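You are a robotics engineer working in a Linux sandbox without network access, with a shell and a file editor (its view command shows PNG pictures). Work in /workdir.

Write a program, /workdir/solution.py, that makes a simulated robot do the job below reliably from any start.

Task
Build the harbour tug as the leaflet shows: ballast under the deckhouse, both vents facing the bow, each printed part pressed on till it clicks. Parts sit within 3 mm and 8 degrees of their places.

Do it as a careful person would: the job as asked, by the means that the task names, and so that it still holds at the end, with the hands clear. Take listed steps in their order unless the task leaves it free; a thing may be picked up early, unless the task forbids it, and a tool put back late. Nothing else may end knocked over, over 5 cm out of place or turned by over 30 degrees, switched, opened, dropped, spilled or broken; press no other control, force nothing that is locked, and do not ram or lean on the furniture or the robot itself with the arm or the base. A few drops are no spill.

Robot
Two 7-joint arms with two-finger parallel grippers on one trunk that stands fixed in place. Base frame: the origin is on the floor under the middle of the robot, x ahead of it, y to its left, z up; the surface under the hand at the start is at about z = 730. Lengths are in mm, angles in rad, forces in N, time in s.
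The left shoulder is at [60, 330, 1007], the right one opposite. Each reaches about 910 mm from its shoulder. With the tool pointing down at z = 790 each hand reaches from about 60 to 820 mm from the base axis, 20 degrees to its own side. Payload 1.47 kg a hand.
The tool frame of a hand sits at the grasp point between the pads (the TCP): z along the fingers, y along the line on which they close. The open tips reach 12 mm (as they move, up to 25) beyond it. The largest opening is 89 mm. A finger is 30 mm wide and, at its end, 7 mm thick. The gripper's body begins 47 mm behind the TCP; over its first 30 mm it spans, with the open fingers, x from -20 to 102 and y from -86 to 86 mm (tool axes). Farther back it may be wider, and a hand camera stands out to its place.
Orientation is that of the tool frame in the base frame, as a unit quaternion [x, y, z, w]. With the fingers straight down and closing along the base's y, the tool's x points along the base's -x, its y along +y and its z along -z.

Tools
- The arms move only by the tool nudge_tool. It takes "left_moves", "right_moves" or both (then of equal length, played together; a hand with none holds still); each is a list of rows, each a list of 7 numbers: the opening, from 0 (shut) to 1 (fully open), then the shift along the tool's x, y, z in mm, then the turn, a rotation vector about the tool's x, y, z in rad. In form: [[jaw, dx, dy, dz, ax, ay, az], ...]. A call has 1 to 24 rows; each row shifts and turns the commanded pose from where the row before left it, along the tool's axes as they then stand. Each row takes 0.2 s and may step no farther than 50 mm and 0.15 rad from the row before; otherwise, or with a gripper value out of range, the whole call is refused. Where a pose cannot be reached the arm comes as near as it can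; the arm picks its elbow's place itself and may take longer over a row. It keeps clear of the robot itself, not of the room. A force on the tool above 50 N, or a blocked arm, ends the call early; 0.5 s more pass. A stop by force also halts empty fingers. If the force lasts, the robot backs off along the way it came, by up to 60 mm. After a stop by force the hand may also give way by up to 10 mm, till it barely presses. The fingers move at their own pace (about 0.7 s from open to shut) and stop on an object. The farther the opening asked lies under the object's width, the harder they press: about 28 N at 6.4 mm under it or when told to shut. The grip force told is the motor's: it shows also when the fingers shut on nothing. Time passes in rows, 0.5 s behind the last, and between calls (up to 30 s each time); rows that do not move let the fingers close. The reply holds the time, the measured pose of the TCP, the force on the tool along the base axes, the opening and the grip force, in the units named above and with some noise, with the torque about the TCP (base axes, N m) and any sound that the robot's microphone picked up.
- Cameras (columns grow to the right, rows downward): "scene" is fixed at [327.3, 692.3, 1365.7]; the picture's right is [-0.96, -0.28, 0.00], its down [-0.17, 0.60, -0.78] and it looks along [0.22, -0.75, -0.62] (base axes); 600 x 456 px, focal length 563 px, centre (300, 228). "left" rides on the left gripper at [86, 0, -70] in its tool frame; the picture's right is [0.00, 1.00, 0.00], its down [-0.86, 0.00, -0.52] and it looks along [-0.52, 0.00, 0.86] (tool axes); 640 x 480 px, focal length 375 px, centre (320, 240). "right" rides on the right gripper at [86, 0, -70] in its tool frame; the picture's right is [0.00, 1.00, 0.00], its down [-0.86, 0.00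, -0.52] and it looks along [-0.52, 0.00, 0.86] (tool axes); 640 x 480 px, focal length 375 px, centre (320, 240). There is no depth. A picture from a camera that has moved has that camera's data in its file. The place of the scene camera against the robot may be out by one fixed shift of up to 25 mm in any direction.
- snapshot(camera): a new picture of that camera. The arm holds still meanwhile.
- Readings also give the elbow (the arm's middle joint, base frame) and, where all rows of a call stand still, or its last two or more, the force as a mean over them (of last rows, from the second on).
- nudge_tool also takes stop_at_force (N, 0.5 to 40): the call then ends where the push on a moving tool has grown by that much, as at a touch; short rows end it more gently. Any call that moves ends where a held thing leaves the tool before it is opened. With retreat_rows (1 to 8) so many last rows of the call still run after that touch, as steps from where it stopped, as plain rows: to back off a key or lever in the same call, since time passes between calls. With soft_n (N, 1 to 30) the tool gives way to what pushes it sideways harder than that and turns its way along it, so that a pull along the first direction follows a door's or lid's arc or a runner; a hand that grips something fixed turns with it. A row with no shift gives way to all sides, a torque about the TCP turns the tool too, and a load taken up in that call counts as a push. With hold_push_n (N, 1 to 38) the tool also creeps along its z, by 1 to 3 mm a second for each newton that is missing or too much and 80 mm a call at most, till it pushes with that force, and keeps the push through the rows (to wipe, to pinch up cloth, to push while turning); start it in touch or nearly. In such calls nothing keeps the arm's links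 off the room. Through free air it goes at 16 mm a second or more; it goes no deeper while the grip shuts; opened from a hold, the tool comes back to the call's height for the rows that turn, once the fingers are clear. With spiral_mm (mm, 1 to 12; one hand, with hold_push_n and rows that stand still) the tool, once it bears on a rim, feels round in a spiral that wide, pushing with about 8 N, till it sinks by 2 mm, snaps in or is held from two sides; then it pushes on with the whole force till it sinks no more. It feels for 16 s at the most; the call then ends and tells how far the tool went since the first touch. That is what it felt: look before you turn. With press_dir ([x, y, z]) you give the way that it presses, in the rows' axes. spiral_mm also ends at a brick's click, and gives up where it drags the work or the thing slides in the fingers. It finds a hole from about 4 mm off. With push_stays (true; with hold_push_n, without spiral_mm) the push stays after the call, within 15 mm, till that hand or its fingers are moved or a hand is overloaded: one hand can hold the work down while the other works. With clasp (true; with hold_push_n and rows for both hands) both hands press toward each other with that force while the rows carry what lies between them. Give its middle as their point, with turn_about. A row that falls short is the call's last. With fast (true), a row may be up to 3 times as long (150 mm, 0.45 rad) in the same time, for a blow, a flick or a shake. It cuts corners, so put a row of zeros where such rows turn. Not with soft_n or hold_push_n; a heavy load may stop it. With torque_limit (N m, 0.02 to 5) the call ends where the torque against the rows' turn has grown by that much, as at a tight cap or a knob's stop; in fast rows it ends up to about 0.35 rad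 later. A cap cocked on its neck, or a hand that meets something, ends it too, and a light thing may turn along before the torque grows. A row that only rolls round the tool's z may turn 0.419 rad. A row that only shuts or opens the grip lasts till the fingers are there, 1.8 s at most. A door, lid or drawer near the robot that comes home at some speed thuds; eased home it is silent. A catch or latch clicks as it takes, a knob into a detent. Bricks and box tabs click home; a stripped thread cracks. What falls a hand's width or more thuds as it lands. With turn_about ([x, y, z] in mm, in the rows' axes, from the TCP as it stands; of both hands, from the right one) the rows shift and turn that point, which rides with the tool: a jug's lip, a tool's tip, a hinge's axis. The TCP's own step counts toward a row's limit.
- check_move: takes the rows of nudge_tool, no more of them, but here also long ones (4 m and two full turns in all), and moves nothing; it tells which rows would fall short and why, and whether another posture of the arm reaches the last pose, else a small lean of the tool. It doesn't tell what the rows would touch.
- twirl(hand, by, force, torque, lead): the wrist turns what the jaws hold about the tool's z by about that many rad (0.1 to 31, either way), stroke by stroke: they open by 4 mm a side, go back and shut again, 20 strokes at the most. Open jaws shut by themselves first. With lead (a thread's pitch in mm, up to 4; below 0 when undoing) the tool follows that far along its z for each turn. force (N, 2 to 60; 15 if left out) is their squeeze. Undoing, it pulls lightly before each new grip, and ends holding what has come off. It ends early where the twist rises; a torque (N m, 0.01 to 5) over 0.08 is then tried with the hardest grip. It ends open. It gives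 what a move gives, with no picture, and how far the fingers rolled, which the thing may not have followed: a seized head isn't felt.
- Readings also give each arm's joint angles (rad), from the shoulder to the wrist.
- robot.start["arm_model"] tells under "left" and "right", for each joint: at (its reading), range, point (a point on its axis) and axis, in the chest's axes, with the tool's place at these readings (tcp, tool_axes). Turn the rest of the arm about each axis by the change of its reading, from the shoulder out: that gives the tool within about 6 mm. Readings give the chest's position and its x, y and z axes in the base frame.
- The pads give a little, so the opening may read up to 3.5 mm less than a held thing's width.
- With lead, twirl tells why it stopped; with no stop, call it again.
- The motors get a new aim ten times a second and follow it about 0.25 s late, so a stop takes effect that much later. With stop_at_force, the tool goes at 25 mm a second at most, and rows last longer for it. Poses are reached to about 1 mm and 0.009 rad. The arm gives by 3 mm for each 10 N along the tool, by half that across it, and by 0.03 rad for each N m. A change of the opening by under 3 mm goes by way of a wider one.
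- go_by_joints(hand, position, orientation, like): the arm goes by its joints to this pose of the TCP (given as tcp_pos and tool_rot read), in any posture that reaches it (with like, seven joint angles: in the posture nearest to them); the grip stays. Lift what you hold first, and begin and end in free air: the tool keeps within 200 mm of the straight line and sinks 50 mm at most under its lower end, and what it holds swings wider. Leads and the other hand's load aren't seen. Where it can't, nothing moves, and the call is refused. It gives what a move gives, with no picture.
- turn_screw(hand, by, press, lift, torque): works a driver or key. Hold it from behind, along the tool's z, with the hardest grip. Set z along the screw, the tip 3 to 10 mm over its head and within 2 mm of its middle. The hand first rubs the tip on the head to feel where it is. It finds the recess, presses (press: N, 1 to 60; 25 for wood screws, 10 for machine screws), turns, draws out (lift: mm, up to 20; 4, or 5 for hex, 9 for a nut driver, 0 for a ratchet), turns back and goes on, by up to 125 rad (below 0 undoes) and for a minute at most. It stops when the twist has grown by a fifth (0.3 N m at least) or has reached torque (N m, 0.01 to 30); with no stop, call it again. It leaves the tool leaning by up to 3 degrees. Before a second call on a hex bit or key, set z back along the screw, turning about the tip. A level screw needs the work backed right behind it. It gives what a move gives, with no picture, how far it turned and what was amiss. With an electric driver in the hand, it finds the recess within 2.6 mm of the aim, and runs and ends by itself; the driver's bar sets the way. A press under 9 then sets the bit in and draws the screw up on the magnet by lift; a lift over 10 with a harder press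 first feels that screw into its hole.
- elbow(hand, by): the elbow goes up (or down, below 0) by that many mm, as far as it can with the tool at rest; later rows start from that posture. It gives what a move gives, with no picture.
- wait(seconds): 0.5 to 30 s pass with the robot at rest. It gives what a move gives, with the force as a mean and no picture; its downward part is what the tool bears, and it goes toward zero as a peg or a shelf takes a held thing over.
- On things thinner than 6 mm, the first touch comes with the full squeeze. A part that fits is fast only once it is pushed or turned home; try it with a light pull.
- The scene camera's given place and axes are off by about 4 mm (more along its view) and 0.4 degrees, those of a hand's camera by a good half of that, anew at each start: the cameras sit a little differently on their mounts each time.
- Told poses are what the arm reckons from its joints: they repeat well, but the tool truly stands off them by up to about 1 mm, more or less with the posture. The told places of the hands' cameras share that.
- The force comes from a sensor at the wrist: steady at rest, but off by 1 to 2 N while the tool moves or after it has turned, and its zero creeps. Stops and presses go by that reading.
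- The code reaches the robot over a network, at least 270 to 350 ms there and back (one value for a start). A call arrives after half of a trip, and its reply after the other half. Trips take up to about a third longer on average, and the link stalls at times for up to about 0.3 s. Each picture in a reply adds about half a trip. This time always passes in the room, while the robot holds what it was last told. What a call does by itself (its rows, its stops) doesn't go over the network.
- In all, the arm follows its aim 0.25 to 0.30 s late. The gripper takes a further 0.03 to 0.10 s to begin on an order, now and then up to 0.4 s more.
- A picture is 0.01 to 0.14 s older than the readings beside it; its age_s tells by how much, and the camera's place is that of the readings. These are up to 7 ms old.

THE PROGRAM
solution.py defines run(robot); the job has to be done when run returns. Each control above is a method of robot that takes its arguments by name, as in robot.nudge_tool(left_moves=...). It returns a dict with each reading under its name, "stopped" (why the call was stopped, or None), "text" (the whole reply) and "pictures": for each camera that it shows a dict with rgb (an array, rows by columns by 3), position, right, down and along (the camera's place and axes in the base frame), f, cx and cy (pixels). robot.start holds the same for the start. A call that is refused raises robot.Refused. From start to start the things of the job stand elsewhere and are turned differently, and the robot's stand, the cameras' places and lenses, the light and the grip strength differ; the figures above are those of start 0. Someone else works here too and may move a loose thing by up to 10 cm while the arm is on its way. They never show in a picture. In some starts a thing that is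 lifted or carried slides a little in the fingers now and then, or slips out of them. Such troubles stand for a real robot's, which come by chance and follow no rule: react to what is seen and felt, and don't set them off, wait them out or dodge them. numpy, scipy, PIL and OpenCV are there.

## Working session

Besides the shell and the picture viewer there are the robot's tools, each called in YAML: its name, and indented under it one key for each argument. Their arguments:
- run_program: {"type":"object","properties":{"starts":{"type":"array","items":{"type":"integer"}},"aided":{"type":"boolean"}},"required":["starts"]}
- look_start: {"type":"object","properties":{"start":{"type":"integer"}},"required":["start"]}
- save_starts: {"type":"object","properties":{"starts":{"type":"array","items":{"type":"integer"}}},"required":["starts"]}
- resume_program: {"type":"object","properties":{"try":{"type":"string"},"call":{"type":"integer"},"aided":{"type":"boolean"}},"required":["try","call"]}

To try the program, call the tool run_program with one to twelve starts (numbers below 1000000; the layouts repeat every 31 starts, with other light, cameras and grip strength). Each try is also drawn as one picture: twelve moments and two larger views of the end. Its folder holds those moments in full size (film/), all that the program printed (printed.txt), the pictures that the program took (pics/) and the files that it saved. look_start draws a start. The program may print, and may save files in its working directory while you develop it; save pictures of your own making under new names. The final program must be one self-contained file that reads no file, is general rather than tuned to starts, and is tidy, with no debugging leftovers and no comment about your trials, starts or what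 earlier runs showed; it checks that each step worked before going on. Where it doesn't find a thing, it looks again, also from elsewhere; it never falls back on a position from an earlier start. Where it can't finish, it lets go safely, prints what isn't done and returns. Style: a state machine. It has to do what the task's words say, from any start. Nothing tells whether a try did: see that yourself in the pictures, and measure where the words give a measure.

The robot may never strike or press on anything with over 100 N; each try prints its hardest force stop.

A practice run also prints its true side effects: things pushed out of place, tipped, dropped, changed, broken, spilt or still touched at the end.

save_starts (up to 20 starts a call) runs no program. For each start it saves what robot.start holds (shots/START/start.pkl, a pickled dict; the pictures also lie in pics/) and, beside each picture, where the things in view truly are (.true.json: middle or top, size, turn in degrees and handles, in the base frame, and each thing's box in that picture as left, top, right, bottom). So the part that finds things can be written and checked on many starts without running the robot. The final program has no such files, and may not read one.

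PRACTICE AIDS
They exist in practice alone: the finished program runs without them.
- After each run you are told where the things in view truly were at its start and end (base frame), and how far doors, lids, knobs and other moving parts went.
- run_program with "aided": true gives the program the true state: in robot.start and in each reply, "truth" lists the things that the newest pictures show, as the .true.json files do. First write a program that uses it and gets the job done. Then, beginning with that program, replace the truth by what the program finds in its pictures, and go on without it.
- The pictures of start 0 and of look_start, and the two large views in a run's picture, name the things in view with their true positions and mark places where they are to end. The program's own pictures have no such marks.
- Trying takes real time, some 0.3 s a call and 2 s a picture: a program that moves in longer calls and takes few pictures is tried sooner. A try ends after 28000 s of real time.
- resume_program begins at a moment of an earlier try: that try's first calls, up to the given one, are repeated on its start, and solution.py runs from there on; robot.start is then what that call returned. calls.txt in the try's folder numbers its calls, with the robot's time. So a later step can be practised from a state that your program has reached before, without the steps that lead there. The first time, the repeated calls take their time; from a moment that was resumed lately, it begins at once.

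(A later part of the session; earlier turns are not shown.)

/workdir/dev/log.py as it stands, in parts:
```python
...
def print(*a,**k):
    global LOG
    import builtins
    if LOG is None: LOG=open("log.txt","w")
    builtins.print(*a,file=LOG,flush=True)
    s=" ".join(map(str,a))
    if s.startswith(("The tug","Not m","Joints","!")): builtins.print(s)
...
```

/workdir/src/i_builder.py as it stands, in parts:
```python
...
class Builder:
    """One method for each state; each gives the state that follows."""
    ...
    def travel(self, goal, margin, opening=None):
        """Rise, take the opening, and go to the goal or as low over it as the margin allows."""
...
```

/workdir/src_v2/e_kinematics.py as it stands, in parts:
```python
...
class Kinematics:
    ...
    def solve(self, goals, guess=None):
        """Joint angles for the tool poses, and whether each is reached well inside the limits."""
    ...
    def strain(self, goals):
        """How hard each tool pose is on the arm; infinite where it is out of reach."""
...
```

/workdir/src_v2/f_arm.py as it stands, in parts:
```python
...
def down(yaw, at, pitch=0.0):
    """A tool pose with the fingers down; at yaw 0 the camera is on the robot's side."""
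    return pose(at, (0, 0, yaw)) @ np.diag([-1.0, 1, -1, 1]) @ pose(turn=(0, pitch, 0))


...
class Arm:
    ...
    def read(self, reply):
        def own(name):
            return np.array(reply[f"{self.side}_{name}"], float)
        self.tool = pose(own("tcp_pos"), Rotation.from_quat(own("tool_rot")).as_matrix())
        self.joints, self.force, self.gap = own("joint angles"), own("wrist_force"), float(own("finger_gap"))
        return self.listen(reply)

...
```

```bash
cd /workdir; cat src/a_geometry.py src/b_models.py; cat dev/log.py dev/lib.py
```

```text
import collections
import enum
import functools
import itertools
import re
from dataclasses import dataclass

import cv2
import numpy as np
from scipy.spatial import ConvexHull
from scipy.spatial.transform import Rotation

# ----------------------------------------------------------------------------
# Poses (4 x 4 matrices; mm and rad)
# ----------------------------------------------------------------------------

UP = np.array([0.0, 0.0, 1.0])


def pose(at=(0, 0, 0), turn=(0, 0, 0)):
    """A pose from a place and a rotation vector or matrix."""
    turn = np.asarray(turn, float)
    T = np.eye(4)
    T[:3, :3] = turn if turn.ndim == 2 else cv2.Rodrigues(turn)[0]
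    T[:3, 3] = at
    return T


def inverse(T):
    return pose(-T[:3, :3].T @ T[:3, 3], T[:3, :3].T)


def apply(T, points):
    return np.asarray(points, float) @ T[:3, :3].T + T[:3, 3]


def shifted(T, by):
    return pose(T[:3, 3] + by, T[:3, :3])


def spun(T, about, turn):
    """T, turned round a point by a rotation vector in the base frame."""
    return pose(about, turn) @ shifted(T, -np.asarray(about))


def turn_of(R):
    return Rotation.from_matrix(R[:3, :3]).as_rotvec()


def distance(A, B):
    return float(np.linalg.norm(A[:3, 3] - B[:3, 3]))


def angle(A, B):
    return float(np.arccos(np.clip((np.trace(A[:3, :3].T @ B[:3, :3]) - 1) / 2, -1, 1)))


def unit(v):
    return v / np.maximum(np.linalg.norm(v, axis=-1, keepdims=True), 1e-9)


# ----------------------------------------------------------------------------
# Shapes: unions of convex solids
# ----------------------------------------------------------------------------

class Solid:
    """A convex solid of one paint, lofted through rings of equally many corners."""

    def __init__(self, paint, rings, traced=True):
        rings = np.array(rings, float)
        count, k = rings.shape[:2]
        self.paint, self.rings, self.traced = paint, rings, traced
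        self.corners = rings.reshape(-1, 3)
        ahead = np.roll(rings, -1, axis=1)
        sides = np.cross(ahead[1:] - rings[:-1], rings[1:] - ahead[:-1]).reshape(-1, 3)
        caps = [np.cross(rings[i], ahead[i]).sum(0) for i in (0, -1)]
        normals = unit(np.vstack([sides, caps]))
        anchors = np.vstack([rings[:-1].reshape(-1, 3), rings[[0, -1], 0]])
        outward = np.sum(normals * (anchors - self.corners.mean(0)), 1)
        self.normals = normals * np.sign(outward)[:, None]
        self.offsets = np.sum(self.normals * anchors, 1)
        edges = []
        for i, j in itertools.product(range(count if traced else 0), range(k)):
            here, last = i * k + j, i == count - 1
            edges.append((here, i * k + (j + 1) % k,
                          here - k if i else len(sides), len(sides) + 1 if last else here))
            if not last:
                edges.append((here, here + k, here, i * k + (j - 1) % k))
        self.edges = np.array(edges, int).reshape(-1, 4)

    def moved(self, T):
        return Solid(self.paint, apply(T, self.rings), self.traced)


def block(paint, size, z, at=(0, 0), chamfer=0.0, traced=True):
    """A box between the heights z, with its top edges chamfered."""
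    def ring(inset, height):
        return [(at[0] + sx * (size[0] / 2 - inset), at[1] + sy * (size[1] / 2 - inset), height)
                for sx, sy in ((1, 1), (-1, 1), (-1, -1), (1, -1))]
    rings = [ring(0, z[0]), ring(0, z[1] - chamfer)]
    if chamfer:
        rings.append(ring(chamfer, z[1]))
    return Solid(paint, rings, traced)


def turned(paint, profile, axis=2, at=(0, 0, 0), sides=16, traced=True):
    """A body of revolution; the profile lists (place along the axis, radius)."""
    turns = 2 * np.pi * (np.arange(sides) + 0.5) / sides
    swell = 3 / (1 + 2 * np.cos(np.pi / sides))
    rings = [np.c_[np.full(sides, h), swell * r * np.cos(turns), swell * r * np.sin(turns)]
             for h, r in profile]
    return Solid(paint, np.roll(rings, axis, axis=2) + at, traced)


def skin(solids, spacing):
    """Points spread over the solids' surfaces."""
    points = []
    for solid in solids:
        spans = [np.linspace(low, high, int((high - low) / spacing) + 2)
                 for low, high in zip(solid.corners.min(0), solid.corners.max(0))]
        grid = np.stack(np.meshgrid(*spans), -1).reshape(-1, 3)
        height = (grid @ solid.normals.T - solid.offsets).max(1)
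        points += [solid.corners, grid[(height < 0.01) & (height > -spacing / 3)]]
    return np.vstack(points)


class Shape:
    """Solids gathered into arrays, for casting rays and tracing outlines."""

    def __init__(self, solids):
        self.solids = solids
        self.corners = np.vstack([s.corners for s in solids])
        self.normals = np.vstack([s.normals for s in solids])
        self.offsets = np.concatenate([s.offsets for s in solids])
        self.paints = np.array([PAINT_NAMES.index(s.paint) for s in solids])
        corner0 = np.cumsum([0] + [len(s.corners) for s in solids])
        self.first_face = np.cumsum([0] + [len(s.normals) for s in solids])[:-1]
        self.edges = np.vstack([s.edges + (c, c, f, f)
                                for s, c, f in zip(solids, corner0, self.first_face)])
        self.creased = np.sum(self.normals[self.edges[:, 2]] * self.normals[self.edges[:, 3]], 1) < 0.8
        self.low, self.high = self.corners.min(0), self.corners.max(0)
        self.middle = (self.low + self.high) / 2
        self.radius = np.linalg.norm(self.corners - self.middle, axis=1).max()

    def cast(self, eye, rays):
        """Range and paint of what unit rays from the eye hit first (inf and -1 for a miss)."""
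        reach = np.full(len(rays), np.inf)
        paint = np.full(len(rays), -1)
        to_middle = self.middle - eye
        near = np.flatnonzero(to_middle @ to_middle - (rays @ to_middle) ** 2 < self.radius ** 2)
        if len(near):
            rate = (rays[near] @ self.normals.T).astype(np.float32)
            rate[np.abs(rate) < 1e-7] = 1e-7
            at = (self.offsets - self.normals @ eye).astype(np.float32) / rate
            enter = np.maximum.reduceat(np.where(rate < 0, at, -np.inf), self.first_face, axis=1)
            leave = np.minimum.reduceat(np.where(rate > 0, at, np.inf), self.first_face, axis=1)
            enter[(enter > leave) | (enter < 0)] = np.inf
            reach[near] = enter.min(1)
            paint[near] = np.where(np.isfinite(reach[near]), self.paints[enter.argmin(1)], -1)
        return reach, paint

    def outline(self, eye, spacing):
        """Edges and fractions along them: even samples of the contours and creases facing the eye."""
        facing = self.normals @ eye > self.offsets
        one, other = facing[self.edges[:, 2]], facing[self.edges[:, 3]]
        edges = self.edges[(one != other) | (one & self.creased)]
        lengths = np.linalg.norm(self.corners[edges[:, 1]] - self.corners[edges[:, 0]], axis=1)
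        counts = np.maximum(np.round(lengths / spacing), 1).astype(int)
        which = np.repeat(np.arange(len(edges)), counts)
        within = np.arange(len(which)) - (np.cumsum(counts) - counts)[which]
        return edges[which], (within + 0.5) / counts[which]


# ----------------------------------------------------------------------------
# The kit. A part's frame is at the middle of its foot, with x toward the bow
# once it is mounted.
# ----------------------------------------------------------------------------

PAINTS = {
    "white": (0.9, 0.9, 0.89), "peg": (0.69, 0.72, 0.78), "grey": (0.43, 0.45, 0.49),
    "black": (0.18, 0.19, 0.2), "glass": (0.22, 0.26, 0.3), "hand": (0.15, 0.15, 0.15),
    "yellow": (0.65, 0.51, 0.19), "orange": (0.81, 0.4, 0.23), "red": (0.72, 0.3, 0.28),
    "green": (0.19, 0.31, 0.25), "sage": (0.45, 0.52, 0.51), "blue": (0.19, 0.26, 0.39),
    "rope": (0.66, 0.6, 0.47), "deck": (0.53, 0.47, 0.39), "wood": (0.43, 0.34, 0.25),
    "print": (0.9, 0.9, 0.9), "ground": (0.75, 0.75, 0.75),
}
PAINT_NAMES = list(PAINTS)
SIDES = (1, -1)
X, Y = 0, 1
ROUND = 16
TABLE = 730.0
DECK = 42.5


@dataclass
class Grip:
    """Two opposite faces that the pads may close on."""
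    axis: int
    width: float
    across: float           # half the faces' level extent
    heights: tuple
    middle: float = 0.0
    floor: float = -np.inf  # the part is wider below this height


@dataclass(eq=False)
class Kind:
    name: str
    solids: list
    marks: tuple            # the paints that give it away
    folds: int              # in how many ways it may be turned about z and look the same
    grips: tuple = ()

    def __post_init__(self):
        self.shape = Shape(self.solids)
        self.marked = Shape([solid for solid in self.solids if solid.paint in self.marks])
        self.turns = np.array([pose(turn=UP * 2 * np.pi * k / self.folds) for k in range(self.folds)])

    def stances(self):
        """The directions in its frame that may point up when it lies still on the table."""
        volumes = [ConvexHull(solid.corners).volume for solid in self.solids]
        centre = np.average([solid.corners.mean(0) for solid in self.solids], 0, volumes)
        faces = ConvexHull(self.shape.corners).equations
        normals, depths = faces[:, :3], -faces @ np.r_[centre, 1]
        cosines = normals @ normals.T
        inside = (depths - depths[:, None] * cosines) / np.sqrt(np.maximum(1 - cosines ** 2, 1e-9))
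        room = np.where(np.abs(cosines) > 0.997, np.inf, inside).min(1)
        ups = [UP]
        for face in np.argsort(-room):
            if room[face] > 0.3 and (self.turns[:, :3, :3] @ -normals[face] @ np.transpose(ups)).max() < 0.98:
                ups.append(-normals[face])
        return np.array(ups)

    def nearest(self, T, like):
        """Of the poses that look the same as T, the one nearest to like."""
        M = like[:3, :3].T @ T[:3, :3]
        spin = np.arctan2(M[1, 0] - M[0, 1], M[0, 0] + M[1, 1])
        if self.folds < ROUND:
            spin = np.round(spin * self.folds / (2 * np.pi)) * 2 * np.pi / self.folds
        return T @ pose(turn=-UP * spin)


def hull_solids(outlined):
    """The hull on its stand. Its pegs are known exactly, its outline only roughly."""
    half = [(-147.5, 18.9, 48), (-141.5, 29.7, 48), (-131.5, 38, 48), (-119.5, 43.6, 48), (-101.5, 46.3, 48),
            (58.5, 46.4, 48), (78.5, 43.7, 49), (98.5, 36.6, 50.5), (118.5, 25.2, 52), (133.5, 14, 54.5)]
    rail = np.array([(-150, 0, 48), *half, (146, 0, 55), *[(x, -y, z) for x, y, z in half[::-1]]])
    outer = rail[:, :2]
    inward = unit(np.roll(outer, -1, 0) - outer)[:, ::-1] * (1, -1)
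    mitre = inward + np.roll(inward, 1, 0)
    inner = outer + 3.6 * mitre / np.sum(mitre * inward, 1)[:, None]

    def slab(paint, ring, z):
        return Solid(paint, [np.c_[ring, np.full(len(ring), h)] for h in z], traced=False)

    def post(k):
        return [(*outer[k], DECK - 5), rail[k], (*inner[k], rail[k, 2]), (*inner[k], DECK - 5)]

    return [block("wood", (323, 119.5), (0, 17.5), traced=outlined),
            slab("black", outer, (17, DECK - 0.1)), slab("deck", inner, (DECK - 0.1, DECK)),
            *[Solid("black", [post(k - 1), post(k)], outlined) for k in range(len(rail))],
            *[block("peg", size, (DECK, DECK + 5), (x, 0), 1) for x, size in (
                (-126.5, (8, 20)), (-95.6, (7, 24)), (-61.7, (14, 26)), (101.7, (10, 16)))],
            *[block("peg", (83.8, 7.1), (DECK, DECK + 7), (20, s * 16.05), 1) for s in SIDES],
            *[block("peg", (16.5, 25), (DECK, DECK + 7), (20 + s * 33.65, 0), 1) for s in SIDES]]


HULL = Kind("hull", hull_solids(outlined=True), ("deck", "wood"), 1)
LEAFLET = Kind("leaflet", [solid.moved(pose((-25, 0, 0), (0, 0.53, 0))) for solid in (
    block("wood", (0.2, 144), (25.5, 76.5), (-0.1, 0)),
    *[block("print", (6, 420), (z, z + 12), (3, 122), traced=False) for z in range(0, 300, 12)])], ("wood",), 1)
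BALLAST = Kind("ballast", [block("yellow", (49.7, 23.8), (0.6, 17.6))], ("yellow",), 2,
               (Grip(Y, 24, 24, (1, 17)), Grip(X, 50, 11, (1, 17))))
DECKHOUSE = Kind("deckhouse", [
    block("white", (109.8, 51.9), (0.4, 25.9)), block("sage", (107.7, 49.8), (25.9, 26)),
    block("peg", (24, 28), (26, 32), (32, 0), 1),
    *[block("peg", (5.7, 5.7), (26, 33.9), (-9, s * 16), 1) for s in SIDES],
    *[turned("peg", [(26, 4), (32.9, 4), (33.9, 3)], at=(-41, s * 14, 0)) for s in SIDES]], ("sage", "peg"), 1,
    (Grip(Y, 52, 54, (1, 25)), Grip(X, 24, 13, (26, 31.5), middle=32, floor=26)))
WINCH = Kind("winch", [
    block("green", (23.6, 37.4), (0.4, 9.6)), turned("rope", [(-12, 6.8), (12, 6.8)], Y, (0, 0, 19)),
    *[turned("green", [(s * 12, 9.9), (s * 15, 9.9)], Y, (0, 0, 19)) for s in SIDES]], ("green",), 2,
    (Grip(Y, 30, 7, (12, 26), floor=9.6), Grip(Y, 37.6, 11, (1, 9)), Grip(X, 23.8, 18, (1, 9))))
RAFT = Kind("raft", [
    block("grey", (15.2, 29.4), (0, 9.2)),
    turned("orange", [(-19, 4.8), (-16.4, 7.9), (16.4, 7.9), (19, 4.8)], Y, (0, 0, 15.7)),
    *[turned("white", [(s * 7.85, 8.1), (s * 10.15, 8.1)], Y, (0, 0, 15.7)) for s in SIDES]], ("orange",), 2,
    (Grip(X, 16, 14, (1, 17)), Grip(Y, 38, 3, (12.7, 18.7))))
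BOLLARD = Kind("bollard", [
    block("black", (13.7, 33.4), (0.2, 9.3)), block("black", (4.5, 31.6), (15.2, 19.2)),
    *[turned("black", [(9.3, 3.9), (23.6, 3.9)], at=(0, s * 10, 0)) for s in SIDES],
    *[turned("black", [(23.6, 5.1), (25.5, 5.1)], at=(0, s * 10, 0)) for s in SIDES]], ("black",), 2,
    (Grip(Y, 34, 6.5, (1, 9)), Grip(X, 14, 16, (1, 9))))
WINDLASS = Kind("windlass", [
    block("blue", (17.7, 25.6), (0.5, 9.5)), turned("grey", [(-7, 4.35), (7, 4.35)], Y, (0, 0, 16)),
    *[turned("blue", [(s * 7, 6.9), (s * 10, 6.9)], Y, (0, 0, 16)) for s in SIDES]], ("blue",), 2,
    (Grip(Y, 20, 5, (11, 21), floor=9.5), Grip(Y, 26, 8, (1, 9)), Grip(X, 18, 12, (1, 9))))
FUNNEL = Kind("funnel", [
    turned("yellow", [(0.8, 8.35), (31.7, 8.35)]), turned("red", [(23.6, 8.45), (27.6, 8.45)]),
    turned("black", [(31.7, 8.6), (39.8, 8.6)])], ("yellow",), ROUND, (Grip(Y, 17, 0, (1, 39)),))
VENT = Kind("vent", [
    block("orange", (12.5, 12.5), (0.3, 11.5)), turned("orange", [(11.5, 4.45), (21, 4.45)]),
    turned("orange", [(-4.2, 5), (0.5, 6.15), (6.45, 6.4)], X, (0, 0, 22)),
    turned("black", [(6.45, 5.2), (6.55, 5.2)], X, (0, 0, 22))], ("orange",), 1,
    (Grip(Y, 13, 6, (1, 11)), Grip(X, 13, 6, (1, 11))))
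WHEELHOUSE = Kind("wheelhouse", [
    block("white", (35.7, 39.7), (0.7, 23.8)), block("peg", (21.8, 25.8), (23.8, 29), chamfer=1),
    *[block("glass", (8, 39.9), (11.5, 20.6), (k * 11, 0)) for k in (-1, 0, 1)],
    *[block("glass", (35.9, 9), (11.5, 20.6), (0, k * 12)) for k in (-1, 0, 1)]], ("peg", "glass"), 2,
    (Grip(Y, 40, 17, (1, 23)), Grip(X, 36, 19, (1, 23))))
ROOF = Kind("roof", [
    block("red", (41.3, 45.2), (0.6, 9.2)), turned("peg", [(9.2, 3), (16.8, 3), (17.8, 2)])], ("red",), 2,
    (Grip(Y, 46, 20, (1, 9)), Grip(X, 42, 22, (1, 9))))
MAST = Kind("mast", [
    turned("white", [(0.2, 7.5), (16, 7.5), (17.6, 1.8)]), turned("white", [(17.6, 1.8), (54, 1.8)]),
    *[turned("yellow", [(z, 3.9), (z + 5.2, 2.7)]) for z in (29.2, 38.2, 47.1)]], ("yellow",), ROUND,
    (Grip(Y, 15, 0, (1, 16)),))


@dataclass(eq=False)
class Step:
    kind: Kind
    at: tuple               # in the hull's frame, from the deck up
    peg: float              # how far the part slides onto its peg or into its well

    def __post_init__(self):
        self.place = pose(np.add(self.at, UP * DECK))
        self.solids = [solid.moved(self.place) for solid in self.kind.solids]
        self.printed = self.kind is not BALLAST
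        self.stacked = self.at[2] > 0


STEPS = [Step(BALLAST, (20, 0, 0), 7), Step(DECKHOUSE, (20, 0, 0), 7), Step(WINCH, (-61.7, 0, 0), 5),
         Step(RAFT, (-126.5, 0, 0), 5), Step(BOLLARD, (-95.6, 0, 0), 5), Step(WINDLASS, (101.7, 0, 0), 5),
         *[Step(FUNNEL, (-21, s * 14, 26), 8) for s in SIDES], *[Step(VENT, (11, s * 16, 26), 8) for s in SIDES],
         Step(WHEELHOUSE, (52, 0, 26), 6), Step(ROOF, (52, 0, 50), 5), Step(MAST, (52, 0, 59), 9)]


# ----------------------------------------------------------------------------
# The gripper, in the tool's frame
# ----------------------------------------------------------------------------

FULL_GAP = 88.8
PALM = [block("hand", (40, 104), (-77, -47)), block("hand", (70, 104), (-153, -77)),
        block("hand", (36, 40), (-100, -62), (90, 0)), block("hand", (70, 20), (-135, -85), (55, 0)),
        block("hand", (27, 38), (-122, -80), (-43, 0))]
WRIST = [turned("hand", [(-330, 62), (-153, 62)], sides=12)]
CAMERA_MOUNT = pose((85.7, 0, -70.5), Rotation.from_matrix(
    [[0, -0.8557, -0.5174], [1, 0, 0], [0, -0.5174, 0.8557]]).as_matrix())


def fingertip(gap):
    """How far the fingertips reach beyond the TCP."""
    return np.sqrt(55 ** 2 - (gap / 2 - 8.94) ** 2) - 30.04


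def finger_solids(gap):
    tip, g = fingertip(gap), gap / 2

    def plate(y, half, z, corner):
        ring = [(half, z[0]), (half, z[1] - corner), (half - 0.3 * corner, z[1] - 0.3 * corner), (half - corner, z[1])]
        ring += [(-x, h) for x, h in ring[::-1]]
        return Solid("hand", [[(x, side, h) for x, h in ring] for side in y])

    return [solid for s in SIDES for solid in (
        plate((s * g, s * (g + 1.5)), 14.6, (tip - 38, tip - 1.25), 2.5),
        plate((s * (g + 1.5), s * (g + 6.85)), 15.9, (tip - 36, tip - 0.8), 2.5),
        plate((s * (g + 1.5), s * (g + 13.8)), 7.9, (tip - 46, tip - 9.8), 2.8),
        block("hand", (33, 18), (tip - 80, tip - 38), (0, s * (g + 10.5)), traced=False),
        block("hand", (30, 30), (tip - 80, tip - 45), (0, s * (g + 27)), traced=False))]


@functools.cache
def gripper_points(width, slack):
    """Points on the fingertips, and on the rest of the hand, as it opens by slack from that width."""
    solids = finger_solids(width) + finger_solids(min(width + slack, FULL_GAP))
    return (skin([s for s in solids if s.traced], 6),
            np.vstack([skin([s for s in solids if not s.traced] + PALM, 12), skin(WRIST, 25)]))




# ---------------- development harness ----------------
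import time, pickle
np.set_printoptions(suppress=True, linewidth=220, precision=1)
def v6(T): return np.r_[T[:3,3],turn_of(T)*100].round(1)
DEV=dict(t=0,calls=0,pics=0,truth=None)
def _wrap(cls,name,after):
    f=getattr(cls,name)
    def g(self,*a,**k):
        r=f(self,*a,**k); after(self,r,*a,**k); return r
    setattr(cls,name,g)
_read=Arm.listen
def _r(self,reply):
    _read(self,reply); DEV['t']=reply.get('time',DEV['t']); DEV['calls']+=1
    if reply.get('truth'): DEV['truth']=reply['truth']
    h=[l for l in reply['text'].split('\n') if l.startswith('heard')]
    if h: print('      ',h,self.force)
    if reply.get('stopped'): print('       STOP',reply['stopped'][:90],self.tool[:3,3],self.gap)
    return reply
Arm.listen=_r
def _shot(self,r): DEV['pics']+=1
_wrap(Arm,'shoot',_shot)
def _fol(self,r,*path,**k):
    if not r: print('       short',v6(inverse(path[-1])@self.tool),self.joints.round(2).tolist())
_wrap(Arm,'follow',_fol)
_press=Arm.press
def _p(self,floor,force,stride):
    f0=self.force; T0=self.tool; _press(self,floor,force,stride); print('      press',(self.tool-T0)[:3,3],'over floor %.1f'%(self.tool[2,3]-floor),self.force-f0)
Arm.press=_p
_refit=Bench.refit
def _rf(self,part,pictures,any_turn=False):
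    T=part.pose; f=_refit(self,part,pictures,any_turn)
    print('      refit',part.kind.name,v6(inverse(T)@part.pose),'%.2f/%d'%(f.score,f.seen)); return f
Bench.refit=_rf
_find=Bench.find
def _fd(self,part,pictures,*a,**k):
    t=time.process_time(); f=_find(self,part,pictures,*a,**k)
    print('      find',part.kind.name,None if f.pose is None else (f.pose[:3,3].round().tolist(),(f.pose[2,:3]*10).round().tolist()),'%.2f/%d %.0fs'%(f.score,f.seen,time.process_time()-t)); return f
Bench.find=_fd
_fit=fit
def fit(*a,**k):
    DEV['fit']=f=_fit(*a,**k); DEV.setdefault('fits',[]).append(f); del DEV['fits'][:-2]; return f
_rh=Bench.refit_hull
def _h(self,picture,reach):
    T=self.hull.pose; r=_rh(self,picture,reach); print('      hull',v6(inverse(T)@DEV['fit'].pose),'%.2f/%d'%(DEV['fit'].score,DEV['fit'].seen),r); return r
Bench.refit_hull=_h
_ho=Builder.refit_hold
def _o(self,picture):
    g=self.move.grasp; r=_ho(self,picture); print('      hold',v6(inverse(self.move.grasp)@g),['%.2f'%f.score for f in DEV['fits']],r,self.arm.gap); return r
Builder.refit_hold=_o
_judge=judge
import io,contextlib,sys
LOG=None
def print(*a,**k):
    global LOG
    import builtins
    if LOG is None: LOG=open("log.txt","w")
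    builtins.print(*a,file=LOG,flush=True)
    s=" ".join(map(str,a))
    if s.startswith(("The tug","Not m","Joints","!")): builtins.print(s)
def _loop(self,state=State.SURVEY):
    global judge
    while state is not State.END:
        t=time.process_time()
        print(f"{state.name} {self.step.kind.name if self.step else ''} t={DEV['t']:.0f} call={DEV['calls']-2} pic={DEV['pics']} cpu={t:.0f} {dict(self.sounds)}")
        if state is State.APPROACH or state is State.CARRY:
            m=self.move; T=self.part.pose@m.grasp
            print('      move',m.arm.side,m.width,'mounts' if m.mounts else m.to[:3,3],'cost %.1f'%m.cost,'at',T[:3,3],'tilt %.0f'%np.degrees(np.arccos(-T[2,2].clip(-1,1))),'grasp',m.grasp[:3,3],m.grasp[:3,2])
        if state is State.INSPECT:
            def judge(*a): f=_judge(*a); print('      judge %.2f/%d'%(f.score,f.seen)); return f
        else: judge=_judge
        if state is State.CHOOSE: snapshot_state(self)
        state=HOOK(self,state) or getattr(self,state.name.lower())()
def HOOK(self,state): return None
NAMES={k.name:k for k in (HULL,*Bench.BOLDEST_FIRST)}
def snapshot_state(b):
    if b.held: return
    d=dict(parts=[(p.kind.name,p.pose,p.lost) for p in b.bench.parts],mounted=[STEPS.index(s) for s in b.bench.mounted],foreign=np.packbits(b.bench.foreign),
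           sounds=dict(b.sounds),arm=b.arms.index(b.arm),arms=[(a.cast,a.mount_error,a.opening) for a in b.arms],unheard=b.unheard)
    pickle.dump(d,open('state_%04d.pkl'%(DEV['calls']-2),'wb'))
def restore(b,d):
    b.bench.parts=[Part(NAMES[n],T,l) for n,T,l in d['parts']]; b.bench.hull=b.bench.parts[0]; b.bench.mounted=[STEPS[i] for i in d['mounted']]
    b.bench.foreign=np.unpackbits(d['foreign']).reshape(500,750).astype(bool); b.sounds.clear(); b.sounds.update(d['sounds']); b.arm=b.arms[d['arm']]; b.unheard=d['unheard']
    for a,(c,e,o) in zip(b.arms,d['arms']): a.cast,a.mount_error,a.opening=c,e,o
Builder.run=_loop
import glob,pickle,sys,time,json,os
for f in sorted(glob.glob('/workdir/src/[a-h]_*.py')): exec(compile(open(f).read(),f,'exec'))
from PIL import Image
def overlay(p,shape,T,others=(),half=None,size=420):
    tr=Trace(p,shape,T,[*p.hand,*others])
    pts=apply(T,tr.points); px,ac=tr.locate(pts,tr.tangents@T[:3,:3].T)
    allp=p.project(apply(T,shape.corners)).clip(0,640)
    lo,hi=allp.min(0),allp.max(0); c=(lo+hi)/2; half=half or max(hi-lo)/2+8; s=size/2/half
    M=np.array([[s,0,size/2-s*c[0]],[0,s,size/2-s*c[1]]])
    im=cv2.warpAffine(np.clip(p.image,0,1.1)**.7*235,M,(size,size),flags=cv2.INTER_CUBIC).clip(0,255).astype(np.uint8)[:,:,::-1].copy()
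    _,_,miss,w=tr.measure(T,2)
    for q,m,ww in zip(px@M[:,:2].T+M[:,2],miss,w):
        cv2.circle(im,tuple((q*8).astype(int)),8,(0,255,0) if abs(m)<.6 and ww>.08 else ((0,0,255) if ww>.08 else (255,255,0)),-1,cv2.LINE_AA,3)
    return im
def sheet(ims,cols,path='/workdir/dev/m.png'):
    ims=list(ims); ims+=[np.zeros_like(ims[0])]*(-len(ims)%cols)
    cv2.imwrite(path,np.vstack([np.hstack(ims[i:i+cols]) for i in range(0,len(ims),cols)]))
def shot_of(f):
    d=json.load(open(f[:-4]+'.json')); d['rgb']=np.array(Image.open(f).convert('RGB')); return d
def files_of(run): return [f for f in sorted(glob.glob(f'/workdir/runs/{run}/pics/*.png'),key=lambda f:int(os.path.basename(f).split('_')[0])) if not os.path.basename(f).startswith('000')]
def survey_of(run,n=8):
    fs=files_of(run)[:n]; out=[]
    for h in('right','left'):
        shots=[shot_of(f) for f in fs if h in os.path.basename(f)]
        cast=colour_cast([s['rgb'] for s in shots]); E=mount_error([Picture(s,h,cast) for s in shots[:3]],88.8)
        for s in shots:
            p=Picture(s,h,cast,E); p.hand=[(Shape(finger_solids(88.8)),p.tool)]; out.append(p)
    return out
def show(p): return (np.clip(p.image,0,1.1)**.8*230).clip(0,255).astype(np.uint8)[:,:,::-1].copy()
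ALLT=pickle.load(open('/workdir/dev/allt.pkl','rb'))
SURVEYS=['018_start%d'%s for s in (100,103,105,109,111,113,121,123,126)]
KIND={'hull':HULL,'block':BALLAST,'deckhouse':DECKHOUSE,'winch':WINCH,'bollard':BOLLARD,'raft':RAFT,'windlass':WINDLASS,'funnel':FUNNEL,'vent':VENT,'wheelhouse':WHEELHOUSE,'roof':ROOF,'mast':MAST}
def truth_of(L): return [(KIND[t['name'].split()[-1]],pose((*t['centre'][:2],730),(0,0,np.radians(t['yaw'])))) for t in ALLT[L%31] if t['name'].split()[-1] in KIND]
np.set_printoptions(suppress=True,linewidth=200,precision=2)
def draw(p,things,im=None):
    im=show(p) if im is None else im
    for sh,T in things:
        tr=Trace(p,sh,T,p.hand)
        for q in p.project(apply(T,tr.points)): cv2.circle(im,tuple((q*8).astype(int)),4,(0,255,0),-1,cv2.LINE_AA,3)
    return im
def pic_of(run,n,gap,cache={}):
    "picture number n (1-based as in the log's pic= after it was taken)"
    if run not in cache:
        fs=files_of(run); cal={}
        for h in('right','left'):
            shots=[shot_of(f) for f in fs[:8] if h in os.path.basename(f)]
            cast=colour_cast([s['rgb'] for s in shots]); cal[h]=cast,mount_error([Picture(s,h,cast) for s in shots[:3]],88.8)
        cache[run]=fs,cal
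    fs,cal=cache[run]; f=fs[n-1]; h='left' if 'left' in os.path.basename(f) else 'right'
    p=Picture(shot_of(f),h,*cal[h]); p.hand=[(Shape(finger_solids(gap)),p.tool)]; return p
```

```bash
cd /workdir; for s in 184 167 160; do echo == $s; grep -n -m3 -B14 "short" runs/030_start$s/log.txt | cut -c1-200 | head -60; done; head -c 1500 runs/030_start184/calls.txt; ls runs/030_start184 | head
```

```text
== 184
201-       ['heard: snap'] [-0.2 -0.2  3.2]
202-      press [ 0.1 -0.3 -3.9] over floor 6.6 [-0.4 -0.5  3. ]
203-CHECK funnel t=582 call=298 pic=65 cpu=132 {'snap': 6}
204-      hull [-0.2  0.1 -0.4 -0.1  0.5 -0.1] 0.68/420 True
205-      refit funnel [-0.3 -0.1  0.2  0.2 -0.7  0. ] 0.53/141
206-CHOOSE funnel t=584 call=300 pic=66 cpu=133 {'snap': 6}
207-APPROACH funnel t=584 call=300 pic=66 cpu=133 {'snap': 6}
208-      move left 17 mounts cost 1.5 at [738.9  27.2 766. ] tilt 12 grasp [ 0.3 -0.6 36. ] [ 0.1 -0.2 -1. ]
209-      refit funnel [ 0.9 -0.3  0.   0.   0.   0. ] 0.44/117
210-      refit funnel [0.1 0.  0.  0.  0.  0. ] 0.66/180
211-GRASP funnel t=603 call=308 pic=68 cpu=134 {'snap': 6}
212-      refit funnel [ 0.1 -0.2  0.   0.   0.  -0. ] 0.52/210
213-CARRY funnel t=609 call=312 pic=69 cpu=134 {'snap': 6}
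214-      move left 17 mounts cost 1.5 at [740.2  26.8 765.8] tilt 12 grasp [ 0.4 -1.  35.8] [ 0.1 -0.2 -1. ]
215:       short [ 76.6 -83.8 109.9 -17.3  -3.6  80.4] [3.06, -1.52, -1.58, 0.95, -1.54, 1.41, 0.2]
216-CHOOSE funnel t=612 call=314 pic=69 cpu=134 {'snap': 6}
217-CARRY funnel t=612 call=314 pic=69 cpu=134 {'snap': 6}
218-      move left 17 mounts cost 0.0 at [716.2   0.8 804.6] tilt 11 grasp [ 0.4 -1.  35.8] [ 0.1 -0.2 -1. ]
219:       short [ 98.9 -39.3 106.8 -24.2  -3.7 116.1] [3.06, -1.5, -1.58, 0.97, -1.54, 1.42, 0.24]
220-CHOOSE funnel t=615 call=316 pic=69 cpu=134 {'snap': 6}
221-CARRY funnel t=615 call=316 pic=69 cpu=135 {'snap': 6}
222-      move left 17 mounts cost 0.0 at [713.4  -1.1 812.4] tilt 10 grasp [ 0.4 -1.  35.8] [ 0.1 -0.2 -1. ]
223:       short [ 72.3 -79.9  97.3 -15.9  -3.8  73.4] [3.05, -1.52, -1.54, 0.99, -1.58, 1.45, 0.3]
== 167
211-      hold [-0.1  0.2  0.3  0.3 -0.   0.4] ['0.65', '0.65'] True 20.0
212-      hull [-1.7  0.1 -1.   0.2  0.1  0.2] 0.62/177 True
213-      hold [-0.2  0.2  0.5  0.4  0.7 -1.1] ['0.56', '0.55'] True 20.0
214-      hull [ 1.5 -0.1  1.2 -0.2  0.2 -0. ] 0.75/47 True
215-INSERT windlass t=566 call=289 pic=65 cpu=100 {'snap': 4}
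216-      press [-0.2 -0.2 -5.4] over floor 0.0 [ 0.  -0.4  0.3]
217-       ['heard: snap'] [-0.3 -3.6  2.7]
218-      press [-0.1 -0.1 -2.1] over floor 4.1 [-0.7 -0.7  2.9]
219-CHECK windlass t=576 call=298 pic=65 cpu=100 {'snap': 5}
220-      hull [ 0.2 -0.3 -0.2  0.2 -0.2 -0.2] 0.64/183 True
221-      refit windlass [ 0.4  0.6 -0.3  2.1 -1.3 -1.6] 0.50/153
222-CHOOSE funnel t=578 call=300 pic=66 cpu=101 {'snap': 5}
223-APPROACH funnel t=578 call=300 pic=66 cpu=103 {'snap': 5}
224-      move left 17 mounts cost 1.4 at [ 555.2 -220.2  765.2] tilt 12 grasp [-1.2  3.  35.2] [ 0.1 -0.2 -1. ]
225:       short [-91.4 -13.9  -1.9   1.9  -1.4 -17.5] [3.06, -1.39, -1.59, 1.41, -1.42, 1.39, 0.22]
226-      refit wheelhouse [-1.7  1.4  0.   0.   0.  -3.8] 0.47/226
227-      refit vent [-0.1  0.3  0.   0.   0.  -9.3] 0.53/50
228-      refit funnel [-0.6 -0.2  0.   0.   0.   0. ] 0.38/110
229:       short [-78.  -15.5 -62.5   1.9  -1.4 -17.2] [3.06, -1.39, -1.59, 1.4, -1.41, 1.39, 0.22]
230-CHOOSE funnel t=602 call=307 pic=67 cpu=104 {'snap': 5}
231-APPROACH funnel t=602 call=307 pic=67 cpu=105 {'snap': 5}
232-      move left 17 mounts cost 1.4 at [ 553.5 -220.9  765.2] tilt 12 grasp [-2.3  2.3 35.2] [ 0.1 -0.1 -1. ]
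233:       short [-78.2 -49.7   0.7  -6.   -1.7  21.2] [3.06, -1.39, -1.59, 1.4, -1.41, 1.39, 0.22]
== 160
69-      hold [-1.2  0.1  3.6 -0.5 -7.5  0.4] ['0.27', '0.53'] True 52.1
70-      hull [ 0.9 -0.8 -0.1  0.1 -0.4  0.2] 0.67/18 True
71-      hold [-2.3  0.1  0.9  0.6  6.  -0.4] ['0.21', '0.80'] True 52.1
72-      hull [ 0.   0.1 -0.2 -0.   0.   0.3] 0.70/18 True
73-INSERT deckhouse t=416 call=122 pic=40 cpu=193 {}
74-      press [ 0.5  0.9 -7.1] over floor -0.3 [ 0.5 -0.1  0.8]
75-       ['heard: snap'] [0.5 0.2 2.5]
76-      press [-0.3  0.2 -1.8] over floor 4.1 [0.3 0.  3. ]
77-CHECK deckhouse t=428 call=133 pic=40 cpu=193 {'snap': 1}
78-      hull [ 1.5  0.5 -0.7 -0.  -0.  -0.6] 0.50/46 True
79-      refit deckhouse [-1.4  0.   0.3 -0.1 -0.   0.8] 0.88/556
80-CHOOSE winch t=430 call=135 pic=41 cpu=195 {'snap': 1}
81-APPROACH winch t=430 call=135 pic=41 cpu=196 {'snap': 1}
82-      move left 30.0 mounts cost 3.3 at [796.7 136.1 769. ] tilt 24 grasp [-3.1  0.  39. ] [ 0.4 -0.  -0.9]
83:       short [-32.5 -26.6 -33.9 -39.4 -33.   77.3] [2.81, -1.36, -1.6, 1.04, -1.34, 1.43, 0.73]
84-      refit winch [-1.2 -2.8  0.   0.   0.   0.1] 0.43/165
85:       short [  0.   -6.3 -20.1  -8.3  -6.8  15.9] [3.06, -1.53, -1.54, 0.8, -1.9, 1.54, 1.41]
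86-CHOOSE winch t=444 call=140 pic=42 cpu=197 {'snap': 1}
87-APPROACH winch t=444 call=140 pic=42 cpu=197 {'snap': 1}
88-      move left 30.0 mounts cost 7.1 at [797.4 132.4 773.3] tilt 36 grasp [-4.2  0.  43.3] [ 0.6 -0.  -0.8]
89:       short [-4.6 -1.5 13.5  0.   0.   0. ] [3.07, -1.48, -1.53, 0.79, -1.88, 1.58, 1.39]
1 5.8 s nudge_tool
2 11.1 s nudge_tool
3 16.9 s nudge_tool
4 19.2 s nudge_tool
5 19.5 s snapshot
6 22.9 s nudge_tool
7 23.3 s snapshot
8 27.0 s nudge_tool
9 27.4 s snapshot
10 31.6 s nudge_tool
11 31.9 s snapshot
12 36.2 s nudge_tool
13 39.5 s nudge_tool
14 39.8 s snapshot
15 43.3 s nudge_tool
16 43.6 s snapshot
17 46.8 s nudge_tool
18 47.1 s snapshot
19 50.6 s nudge_tool
20 50.9 s snapshot
21 86.7 s nudge_tool
22 92.8 s nudge_tool
23 95.3 s nudge_tool
24 95.6 s snapshot
25 97.7 s nudge_tool
26 98.1 s snapshot
27 99.7 s nudge_tool
28 101.2 s nudge_tool
29 101.6 s snapshot
30 103.5 s nudge_tool
31 104.8 s nudge_tool
32 110.4 s nudge_tool
33 111.7 s nudge_tool
34 112.1 s snapshot
35 113.5 s nudge_tool
36 113.8 s snapshot
37 115.2 s nudge_tool
38 116.3 s nudge_tool
39 117.4 s nudge_tool
40 118.4 s nudge_tool
41 119.5 s nudge_tool
42 120.5 s nudge_tool
43 121.6 s nudge_tool
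44 122.7 s nudge_tool
45 123.7 s nudge_tool
46 124.8 s nudge_tool
47 125.8 s nudge_tool
48 128.2 s nudge_tool
49 129.5 s nudge_tool
50 129.9 s snapshot
51 131.9 s nudge_tool
52 133.6 s nudge_tool
53 135.5 s nudge_tool
54 135.9 s snapshot
55 141.2 s nudge_tool
56 141.5 s snapshot
57 146.7 s nudge_tool
58 147.0 s snapshot
59 151.1 s nudge_tool
60 151.5 s snapshot
61 171.6 s nudge_tool
62 171.9 s snapshot
63 174.4 s nudge_tool
64 174.7 s snapshot
65 177.0 s nudge_tool
66 178.8 s nudge_tool
67 182.4 s nudge_tool
68 182.8 s snapshot
69 188.3 s nudge_tool
70 188.6 s snapshot
71 193.5 s nudge_tool
72 193.9 s snapshotcalls.txt
film
film.png
log.txt
pics
printed.txt
solution.py
state_0020.pkl
state_0050.pkl
state_0060.pkl
```

```bash
cd /workdir; cat dev/mk.sh; cat > dev/x_post.py <<'EOF'
import builtins
def run(robot):
    b=Builder(robot); rng=np.random.default_rng(1)
    np.set_printoptions(suppress=True,precision=2,linewidth=200)
    arm=b.arms[0]; b.arm=arm
    b.travel(arm.parking,70)
    builtins.print('right park',arm.joints,arm.kinematics.solve([arm.tool])[0][0])
    arm=b.arms[1]; b.arm=arm
    def rep(tag,ok): builtins.print(tag,ok,arm.tool[:3,3].round(),arm.joints,arm.kinematics.solve([arm.tool])[0][0])
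    for k in range(5):
        ok=b.travel(arm.parking,70); rep('park',ok)
        for j in range(2):
            while True:
                T=down(rng.uniform(0,6.28),(rng.uniform(350,800),rng.uniform(-200,450),900),rng.uniform(-.5,.5))
                if arm.kinematics.strain(T[None])[0]<0.5: break
            ok=b.travel(T,70); rep('goal',ok)
    r=robot.elbow(hand='left',by=200); arm.read(r); rep('elbow',r['text'][:100])
    q=arm.kinematics.solve([arm.tool])[0][0]
    r=robot.go_by_joints(hand='left',position=arm.tool[:3,3].tolist(),orientation=Rotation.from_matrix(arm.tool[:3,:3]).as_quat().tolist(),like=q.tolist()); arm.read(r); rep('gbj',r['text'][:200])
EOF
dev/mk.sh src/[a-i]_*.py dev/x_post.py; sed -n 1,75p runs/030_start160/log.txt | cut -c1-170 | grep -v "refit\|hull" | head -50
```

```text
#!/bin/bash
# mk.sh parts... > solution.py
cd /workdir; cat "$@" > solution.py
SURVEY ballast t=0 call=0 pic=0 cpu=1 {}
      find leaflet ([891.0, -35.0, 733.0], [-0.0, 0.0, 10.0]) 0.46/186 2s
      find deckhouse ([850.0, 451.0, 730.0], [0.0, -0.0, 10.0]) 0.74/471 3s
      find ballast ([573.0, 295.0, 729.0], [-0.0, 0.0, 10.0]) 0.61/174 2s
      find roof ([551.0, -89.0, 730.0], [-0.0, -0.0, 10.0]) 0.70/259 2s
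      find raft ([673.0, 507.0, 730.0], [-0.0, -0.0, 10.0]) 0.44/200 11s
      find wheelhouse ([525.0, 141.0, 730.0], [-0.0, -0.0, 10.0]) 0.65/234 4s
      find winch ([799.0, 138.0, 730.0], [0.0, 0.0, 10.0]) 0.66/168 3s
      find windlass ([556.0, 48.0, 729.0], [0.0, 0.0, 10.0]) 0.68/133 2s
      find bollard ([677.0, 421.0, 730.0], [-0.0, -0.0, 10.0]) 0.70/185 3s
      find funnel ([610.0, -117.0, 730.0], [0.0, -0.0, 10.0]) 0.47/184 1s
      find funnel ([586.0, 249.0, 729.0], [0.0, -0.0, 10.0]) 0.38/179 2s
      find vent ([707.0, -141.0, 730.0], [-0.0, 0.0, 10.0]) 0.57/154 2s
      find vent ([499.0, 28.0, 729.0], [-0.0, -0.0, 10.0]) 0.58/114 2s
      find mast ([762.0, 580.0, 730.0], [-0.0, -0.0, 10.0]) 0.13/62 2s
CHOOSE ballast t=50 call=21 pic=8 cpu=54 {}
SEARCH ballast t=50 call=21 pic=8 cpu=54 {}
      find mast ([264.0, -251.0, 730.0], [-0.0, -0.0, 10.0]) 0.05/73 4s
      find mast ([495.0, -10.0, 739.0], [7.0, 7.0, -1.0]) 0.18/60 3s
      find mast ([297.0, -95.0, 730.0], [0.0, 0.0, 10.0]) 0.11/61 14s
      find mast ([650.0, -121.0, 730.0], [-0.0, 0.0, 10.0]) 0.07/69 3s
      find mast ([661.0, 237.0, 730.0], [0.0, 0.0, 10.0]) 0.00/14 3s
      find mast ([613.0, 556.0, 739.0], [7.0, 7.0, -1.0]) 0.17/54 4s
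      find mast ([644.0, 514.0, 734.0], [7.0, 7.0, -1.0]) 0.18/133 36s
      find mast ([390.0, 567.0, 730.0], [-0.0, 0.0, 10.0]) 0.17/62 4s
      find mast ([565.0, 570.0, 730.0], [-0.0, 0.0, 10.0]) 0.13/72 35s
      find mast ([696.0, -182.0, 743.0], [7.0, 7.0, -1.0]) 0.15/34 3s
      find mast ([791.0, -126.0, 730.0], [-0.0, -0.0, 10.0]) 0.54/215 5s
CHOOSE ballast t=310 call=69 pic=27 cpu=174 {}
APPROACH ballast t=310 call=69 pic=27 cpu=174 {}
      move left 24 mounts cost 1.1 at [572.7 294.7 763.5] tilt 0 grasp [ 0.   0.  33.5] [ 0.  0. -1.]
GRASP ballast t=332 call=75 pic=29 cpu=176 {}
CARRY ballast t=339 call=79 pic=30 cpu=176 {}
      move left 24 mounts cost 1.1 at [571.9 293.8 763. ] tilt 0 grasp [-0.3  0.  33. ] [-0.  0. -1.]
ALIGN ballast t=345 call=81 pic=30 cpu=176 {}
      hold [-0.7 -0.2 -0.4  0.4  2.8 -0.6] ['0.61', '0.75'] True 23.9
      hold [ 0.7  0.3 -0.4 -0.4 -1.9 -0.2] ['0.75', '0.79'] True 23.9
INSERT ballast t=350 call=86 pic=32 cpu=177 {}
      press [ 0.2 -0.3 -6.1] over floor 0.2 [ 0.3 -0.2  0.1]
      press [ 0.2  0.  -1.5] over floor 4.9 [-0.1  0.1  5.4]
CHECK ballast t=363 call=97 pic=32 cpu=177 {}
CHOOSE deckhouse t=364 call=99 pic=33 cpu=178 {}
APPROACH deckhouse t=364 call=99 pic=33 cpu=178 {}
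      move left 52 mounts cost 3.7 at [840.9 459.9 761. ] tilt 36 grasp [-13.1   0.   31. ] [ 0.6  0.  -0.8]
CHOOSE deckhouse t=376 call=103 pic=34 cpu=180 {}
APPROACH deckhouse t=376 call=103 pic=34 cpu=188 {}
      move left 52 [400.  -60.  729.6] cost 8.4 at [844.5 454.6 764.2] tilt 36 grasp [15.4  0.  34.2] [-0.6  0.  -0.8]
CHOOSE deckhouse t=388 call=105 pic=35 cpu=189 {}
APPROACH deckhouse t=388 call=105 pic=35 cpu=190 {}
      move left 52 mounts cost 3.7 at [840.4 458.5 761. ] tilt 36 grasp [-13.1   0.   31. ] [ 0.6  0.  -0.8]
```

run_program:
  starts: [0]

```text
start 0: the program ran to its end; ended at 120 s after 28 calls; force stops 0; side effects: none; picture: runs/031_start0/film.png
truly, at the start (base frame, mm): tug hull middle [618.0, 7.0, 757.0], turned -91.0 degrees; ballast block middle [404.0, 119.0, 739.0], turned -113.0 degrees; deckhouse middle [458.0, 22.0, 747.0], turned 160.0 degrees; towing winch middle [523.0, 310.0, 744.0], turned -49.0 degrees; towing bollard middle [531.0, 206.0, 743.0], turned -114.0 degrees; life raft middle [707.0, 256.0, 742.0], turned 150.0 degrees; anchor windlass middle [452.0, -268.0, 741.0], turned 0.0 degrees; tug funnel middle [727.0, -208.0, 750.0], turned -152.0 degrees; tug funnel middle [706.0, -431.0, 750.0], turned 106.0 degrees; cowl vent middle [680.0, 202.0, 744.0], turned 139.0 degrees; cowl vent middle [764.0, 77.0, 744.0], turned 67.0 degrees; wheelhouse middle [743.0, -46.0, 744.0], turned 58.0 degrees; wheelhouse roof middle [508.0, -227.0, 739.0], turned -92.0 degrees; lamp mast middle [468.0, -157.0, 757.0], turned -13.0 degrees
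truly, at the end (base frame, mm): tug hull middle [618.0, 7.0, 757.0], turned -91.0 degrees; ballast block middle [404.0, 119.0, 739.0], turned -113.0 degrees; deckhouse middle [458.0, 22.0, 747.0], turned 160.0 degrees; towing winch middle [523.0, 310.0, 744.0], turned -49.0 degrees; towing bollard middle [531.0, 206.0, 743.0], turned -114.0 degrees; life raft middle [707.0, 256.0, 742.0], turned 150.0 degrees; anchor windlass middle [452.0, -268.0, 741.0], turned 0.0 degrees; tug funnel middle [727.0, -208.0, 750.0], turned -152.0 degrees; cowl vent middle [680.0, 202.0, 744.0], turned 139.0 degrees; cowl vent middle [764.0, 77.0, 744.0], turned 67.0 degrees; wheelhouse middle [743.0, -46.0, 744.0], turned 58.0 degrees; wheelhouse roof middle [508.0, -227.0, 739.0], turned -92.0 degrees; lamp mast middle [468.0, -157.0, 757.0], turned -13.0 degrees; sealed resin bottle middle [940.0, 600.0, 822.0], turned -98.0 degrees; clouded film middle [575.0, 580.0, 740.0], turned 0.0 degrees; harbour tug leaflet middle [902.0, 14.0, 863.0], turned -94.0 degrees
right park [-0.5  -0.6  -0.4   2.38 -0.23  1.33  0.21] [-1.01 -0.55 -0.    2.39  0.    1.3  -0.01]
park True [ 230.  599. 1019.] [-0.72 -0.56 -0.23  2.39 -0.13  1.31  0.12] [-1.01 -0.55 -0.    2.39  0.    1.3  -0.01]
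goal True [540. 338. 900.] [-0.06  0.13  0.08  2.08 -0.11  0.97 -1.1 ] [ 0.02  0.13 -0.    2.08 -0.1   0.97 -1.11]
goal True [362. 290. 900.] [-0.11 -0.53  0.25  2.73  0.14  0.9   0.34] [ 0.14 -0.52  0.    2.73 -0.03  0.9   0.47]
park True [ 231.  601. 1019.] [-0.66 -0.57 -0.28  2.39 -0.15  1.31  0.14] [-1.01 -0.54 -0.    2.39  0.    1.3  -0.02]
goal True [533. -67. 902.] [ 0.39  0.64  0.53  1.43 -0.58  1.24 -1.24] [ 0.79  0.57 -0.01  1.46 -0.25  1.14 -1.42]
goal True [476. 115. 899.] [ 0.69  0.28 -0.04  1.89 -0.38  1.29  2.4 ] [ 0.67  0.28 -0.02  1.89 -0.39  1.29  2.4 ]
park True [ 232.  600. 1021.] [ 0.13 -0.89 -0.79  2.34 -0.59  1.52  0.59] [-1.   -0.54  0.    2.39 -0.    1.3  -0.  ]
goal True [700. 198. 903.] [ 0.68  0.59 -0.48  1.58 -0.15  0.83  1.17] [ 0.33  0.54 -0.03  1.57 -0.46  0.88  1.35]
goal True [587. 100. 900.] [ 0.35  0.24  0.13  2.06 -0.6   0.59 -1.96] [ 0.51  0.24 -0.03  2.06 -0.53  0.57 -2.  ]
park True [ 231.  601. 1018.] [-0.63 -0.56 -0.3   2.38 -0.16  1.31  0.15] [-1.01 -0.53 -0.    2.39  0.    1.3  -0.02]
goal True [580. 133. 897.] [ 0.07  0.57  0.46  1.49 -0.38  1.38  2.75] [ 0.43  0.52 -0.01  1.5  -0.14  1.33  2.6 ]
goal True [738. 370. 902.] [-0.27  0.84  0.37  1.04 -0.26  1.28  2.28] [-0.07  0.81  0.    1.05  0.03  1.27  2.15]
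park True [ 230.  600. 1020.] [-0.9  -0.56 -0.09  2.4  -0.04  1.29  0.04] [-1.01 -0.55 -0.    2.4   0.    1.29 -0.01]
goal True [540. 183. 898.] [-0.72 -0.01  1.01  2.42  0.57  0.33  2.27] [ 0.28 -0.01  0.01  2.43  0.54  0.33  2.28]
goal True [763. 339. 899.] [-0.19  0.84  0.48  1.15 -0.78  1.19  1.51] [ 0.1   0.78 -0.02  1.18 -0.39  1.07  1.35]
elbow time: 117.9
left_tcp_pos: [762.6, 337.3, 899.3]
left_tool_rot: [0.84, 0.509, 0.163, -0.099]
left_wri [763. 337. 899.] [-0.11  0.81  0.34  1.16 -0.67  1.14  1.47] [ 0.11  0.78 -0.02  1.18 -0.39  1.07  1.35]
gbj time: 119.5
left_tcp_pos: [762.7, 337.3, 899.0]
left_tool_rot: [0.84, 0.508, 0.162, -0.099]
left_wrist_force: [0.2, 0.5, 0.1]
left_wrist_torque: [-0.04, 0.03, -0.01]
left_finger_gap: 88.8
left_finger_ [763. 337. 899.] [ 0.11  0.78 -0.03  1.18 -0.38  1.07  1.34] [ 0.11  0.78 -0.02  1.18 -0.39  1.07  1.34]
```

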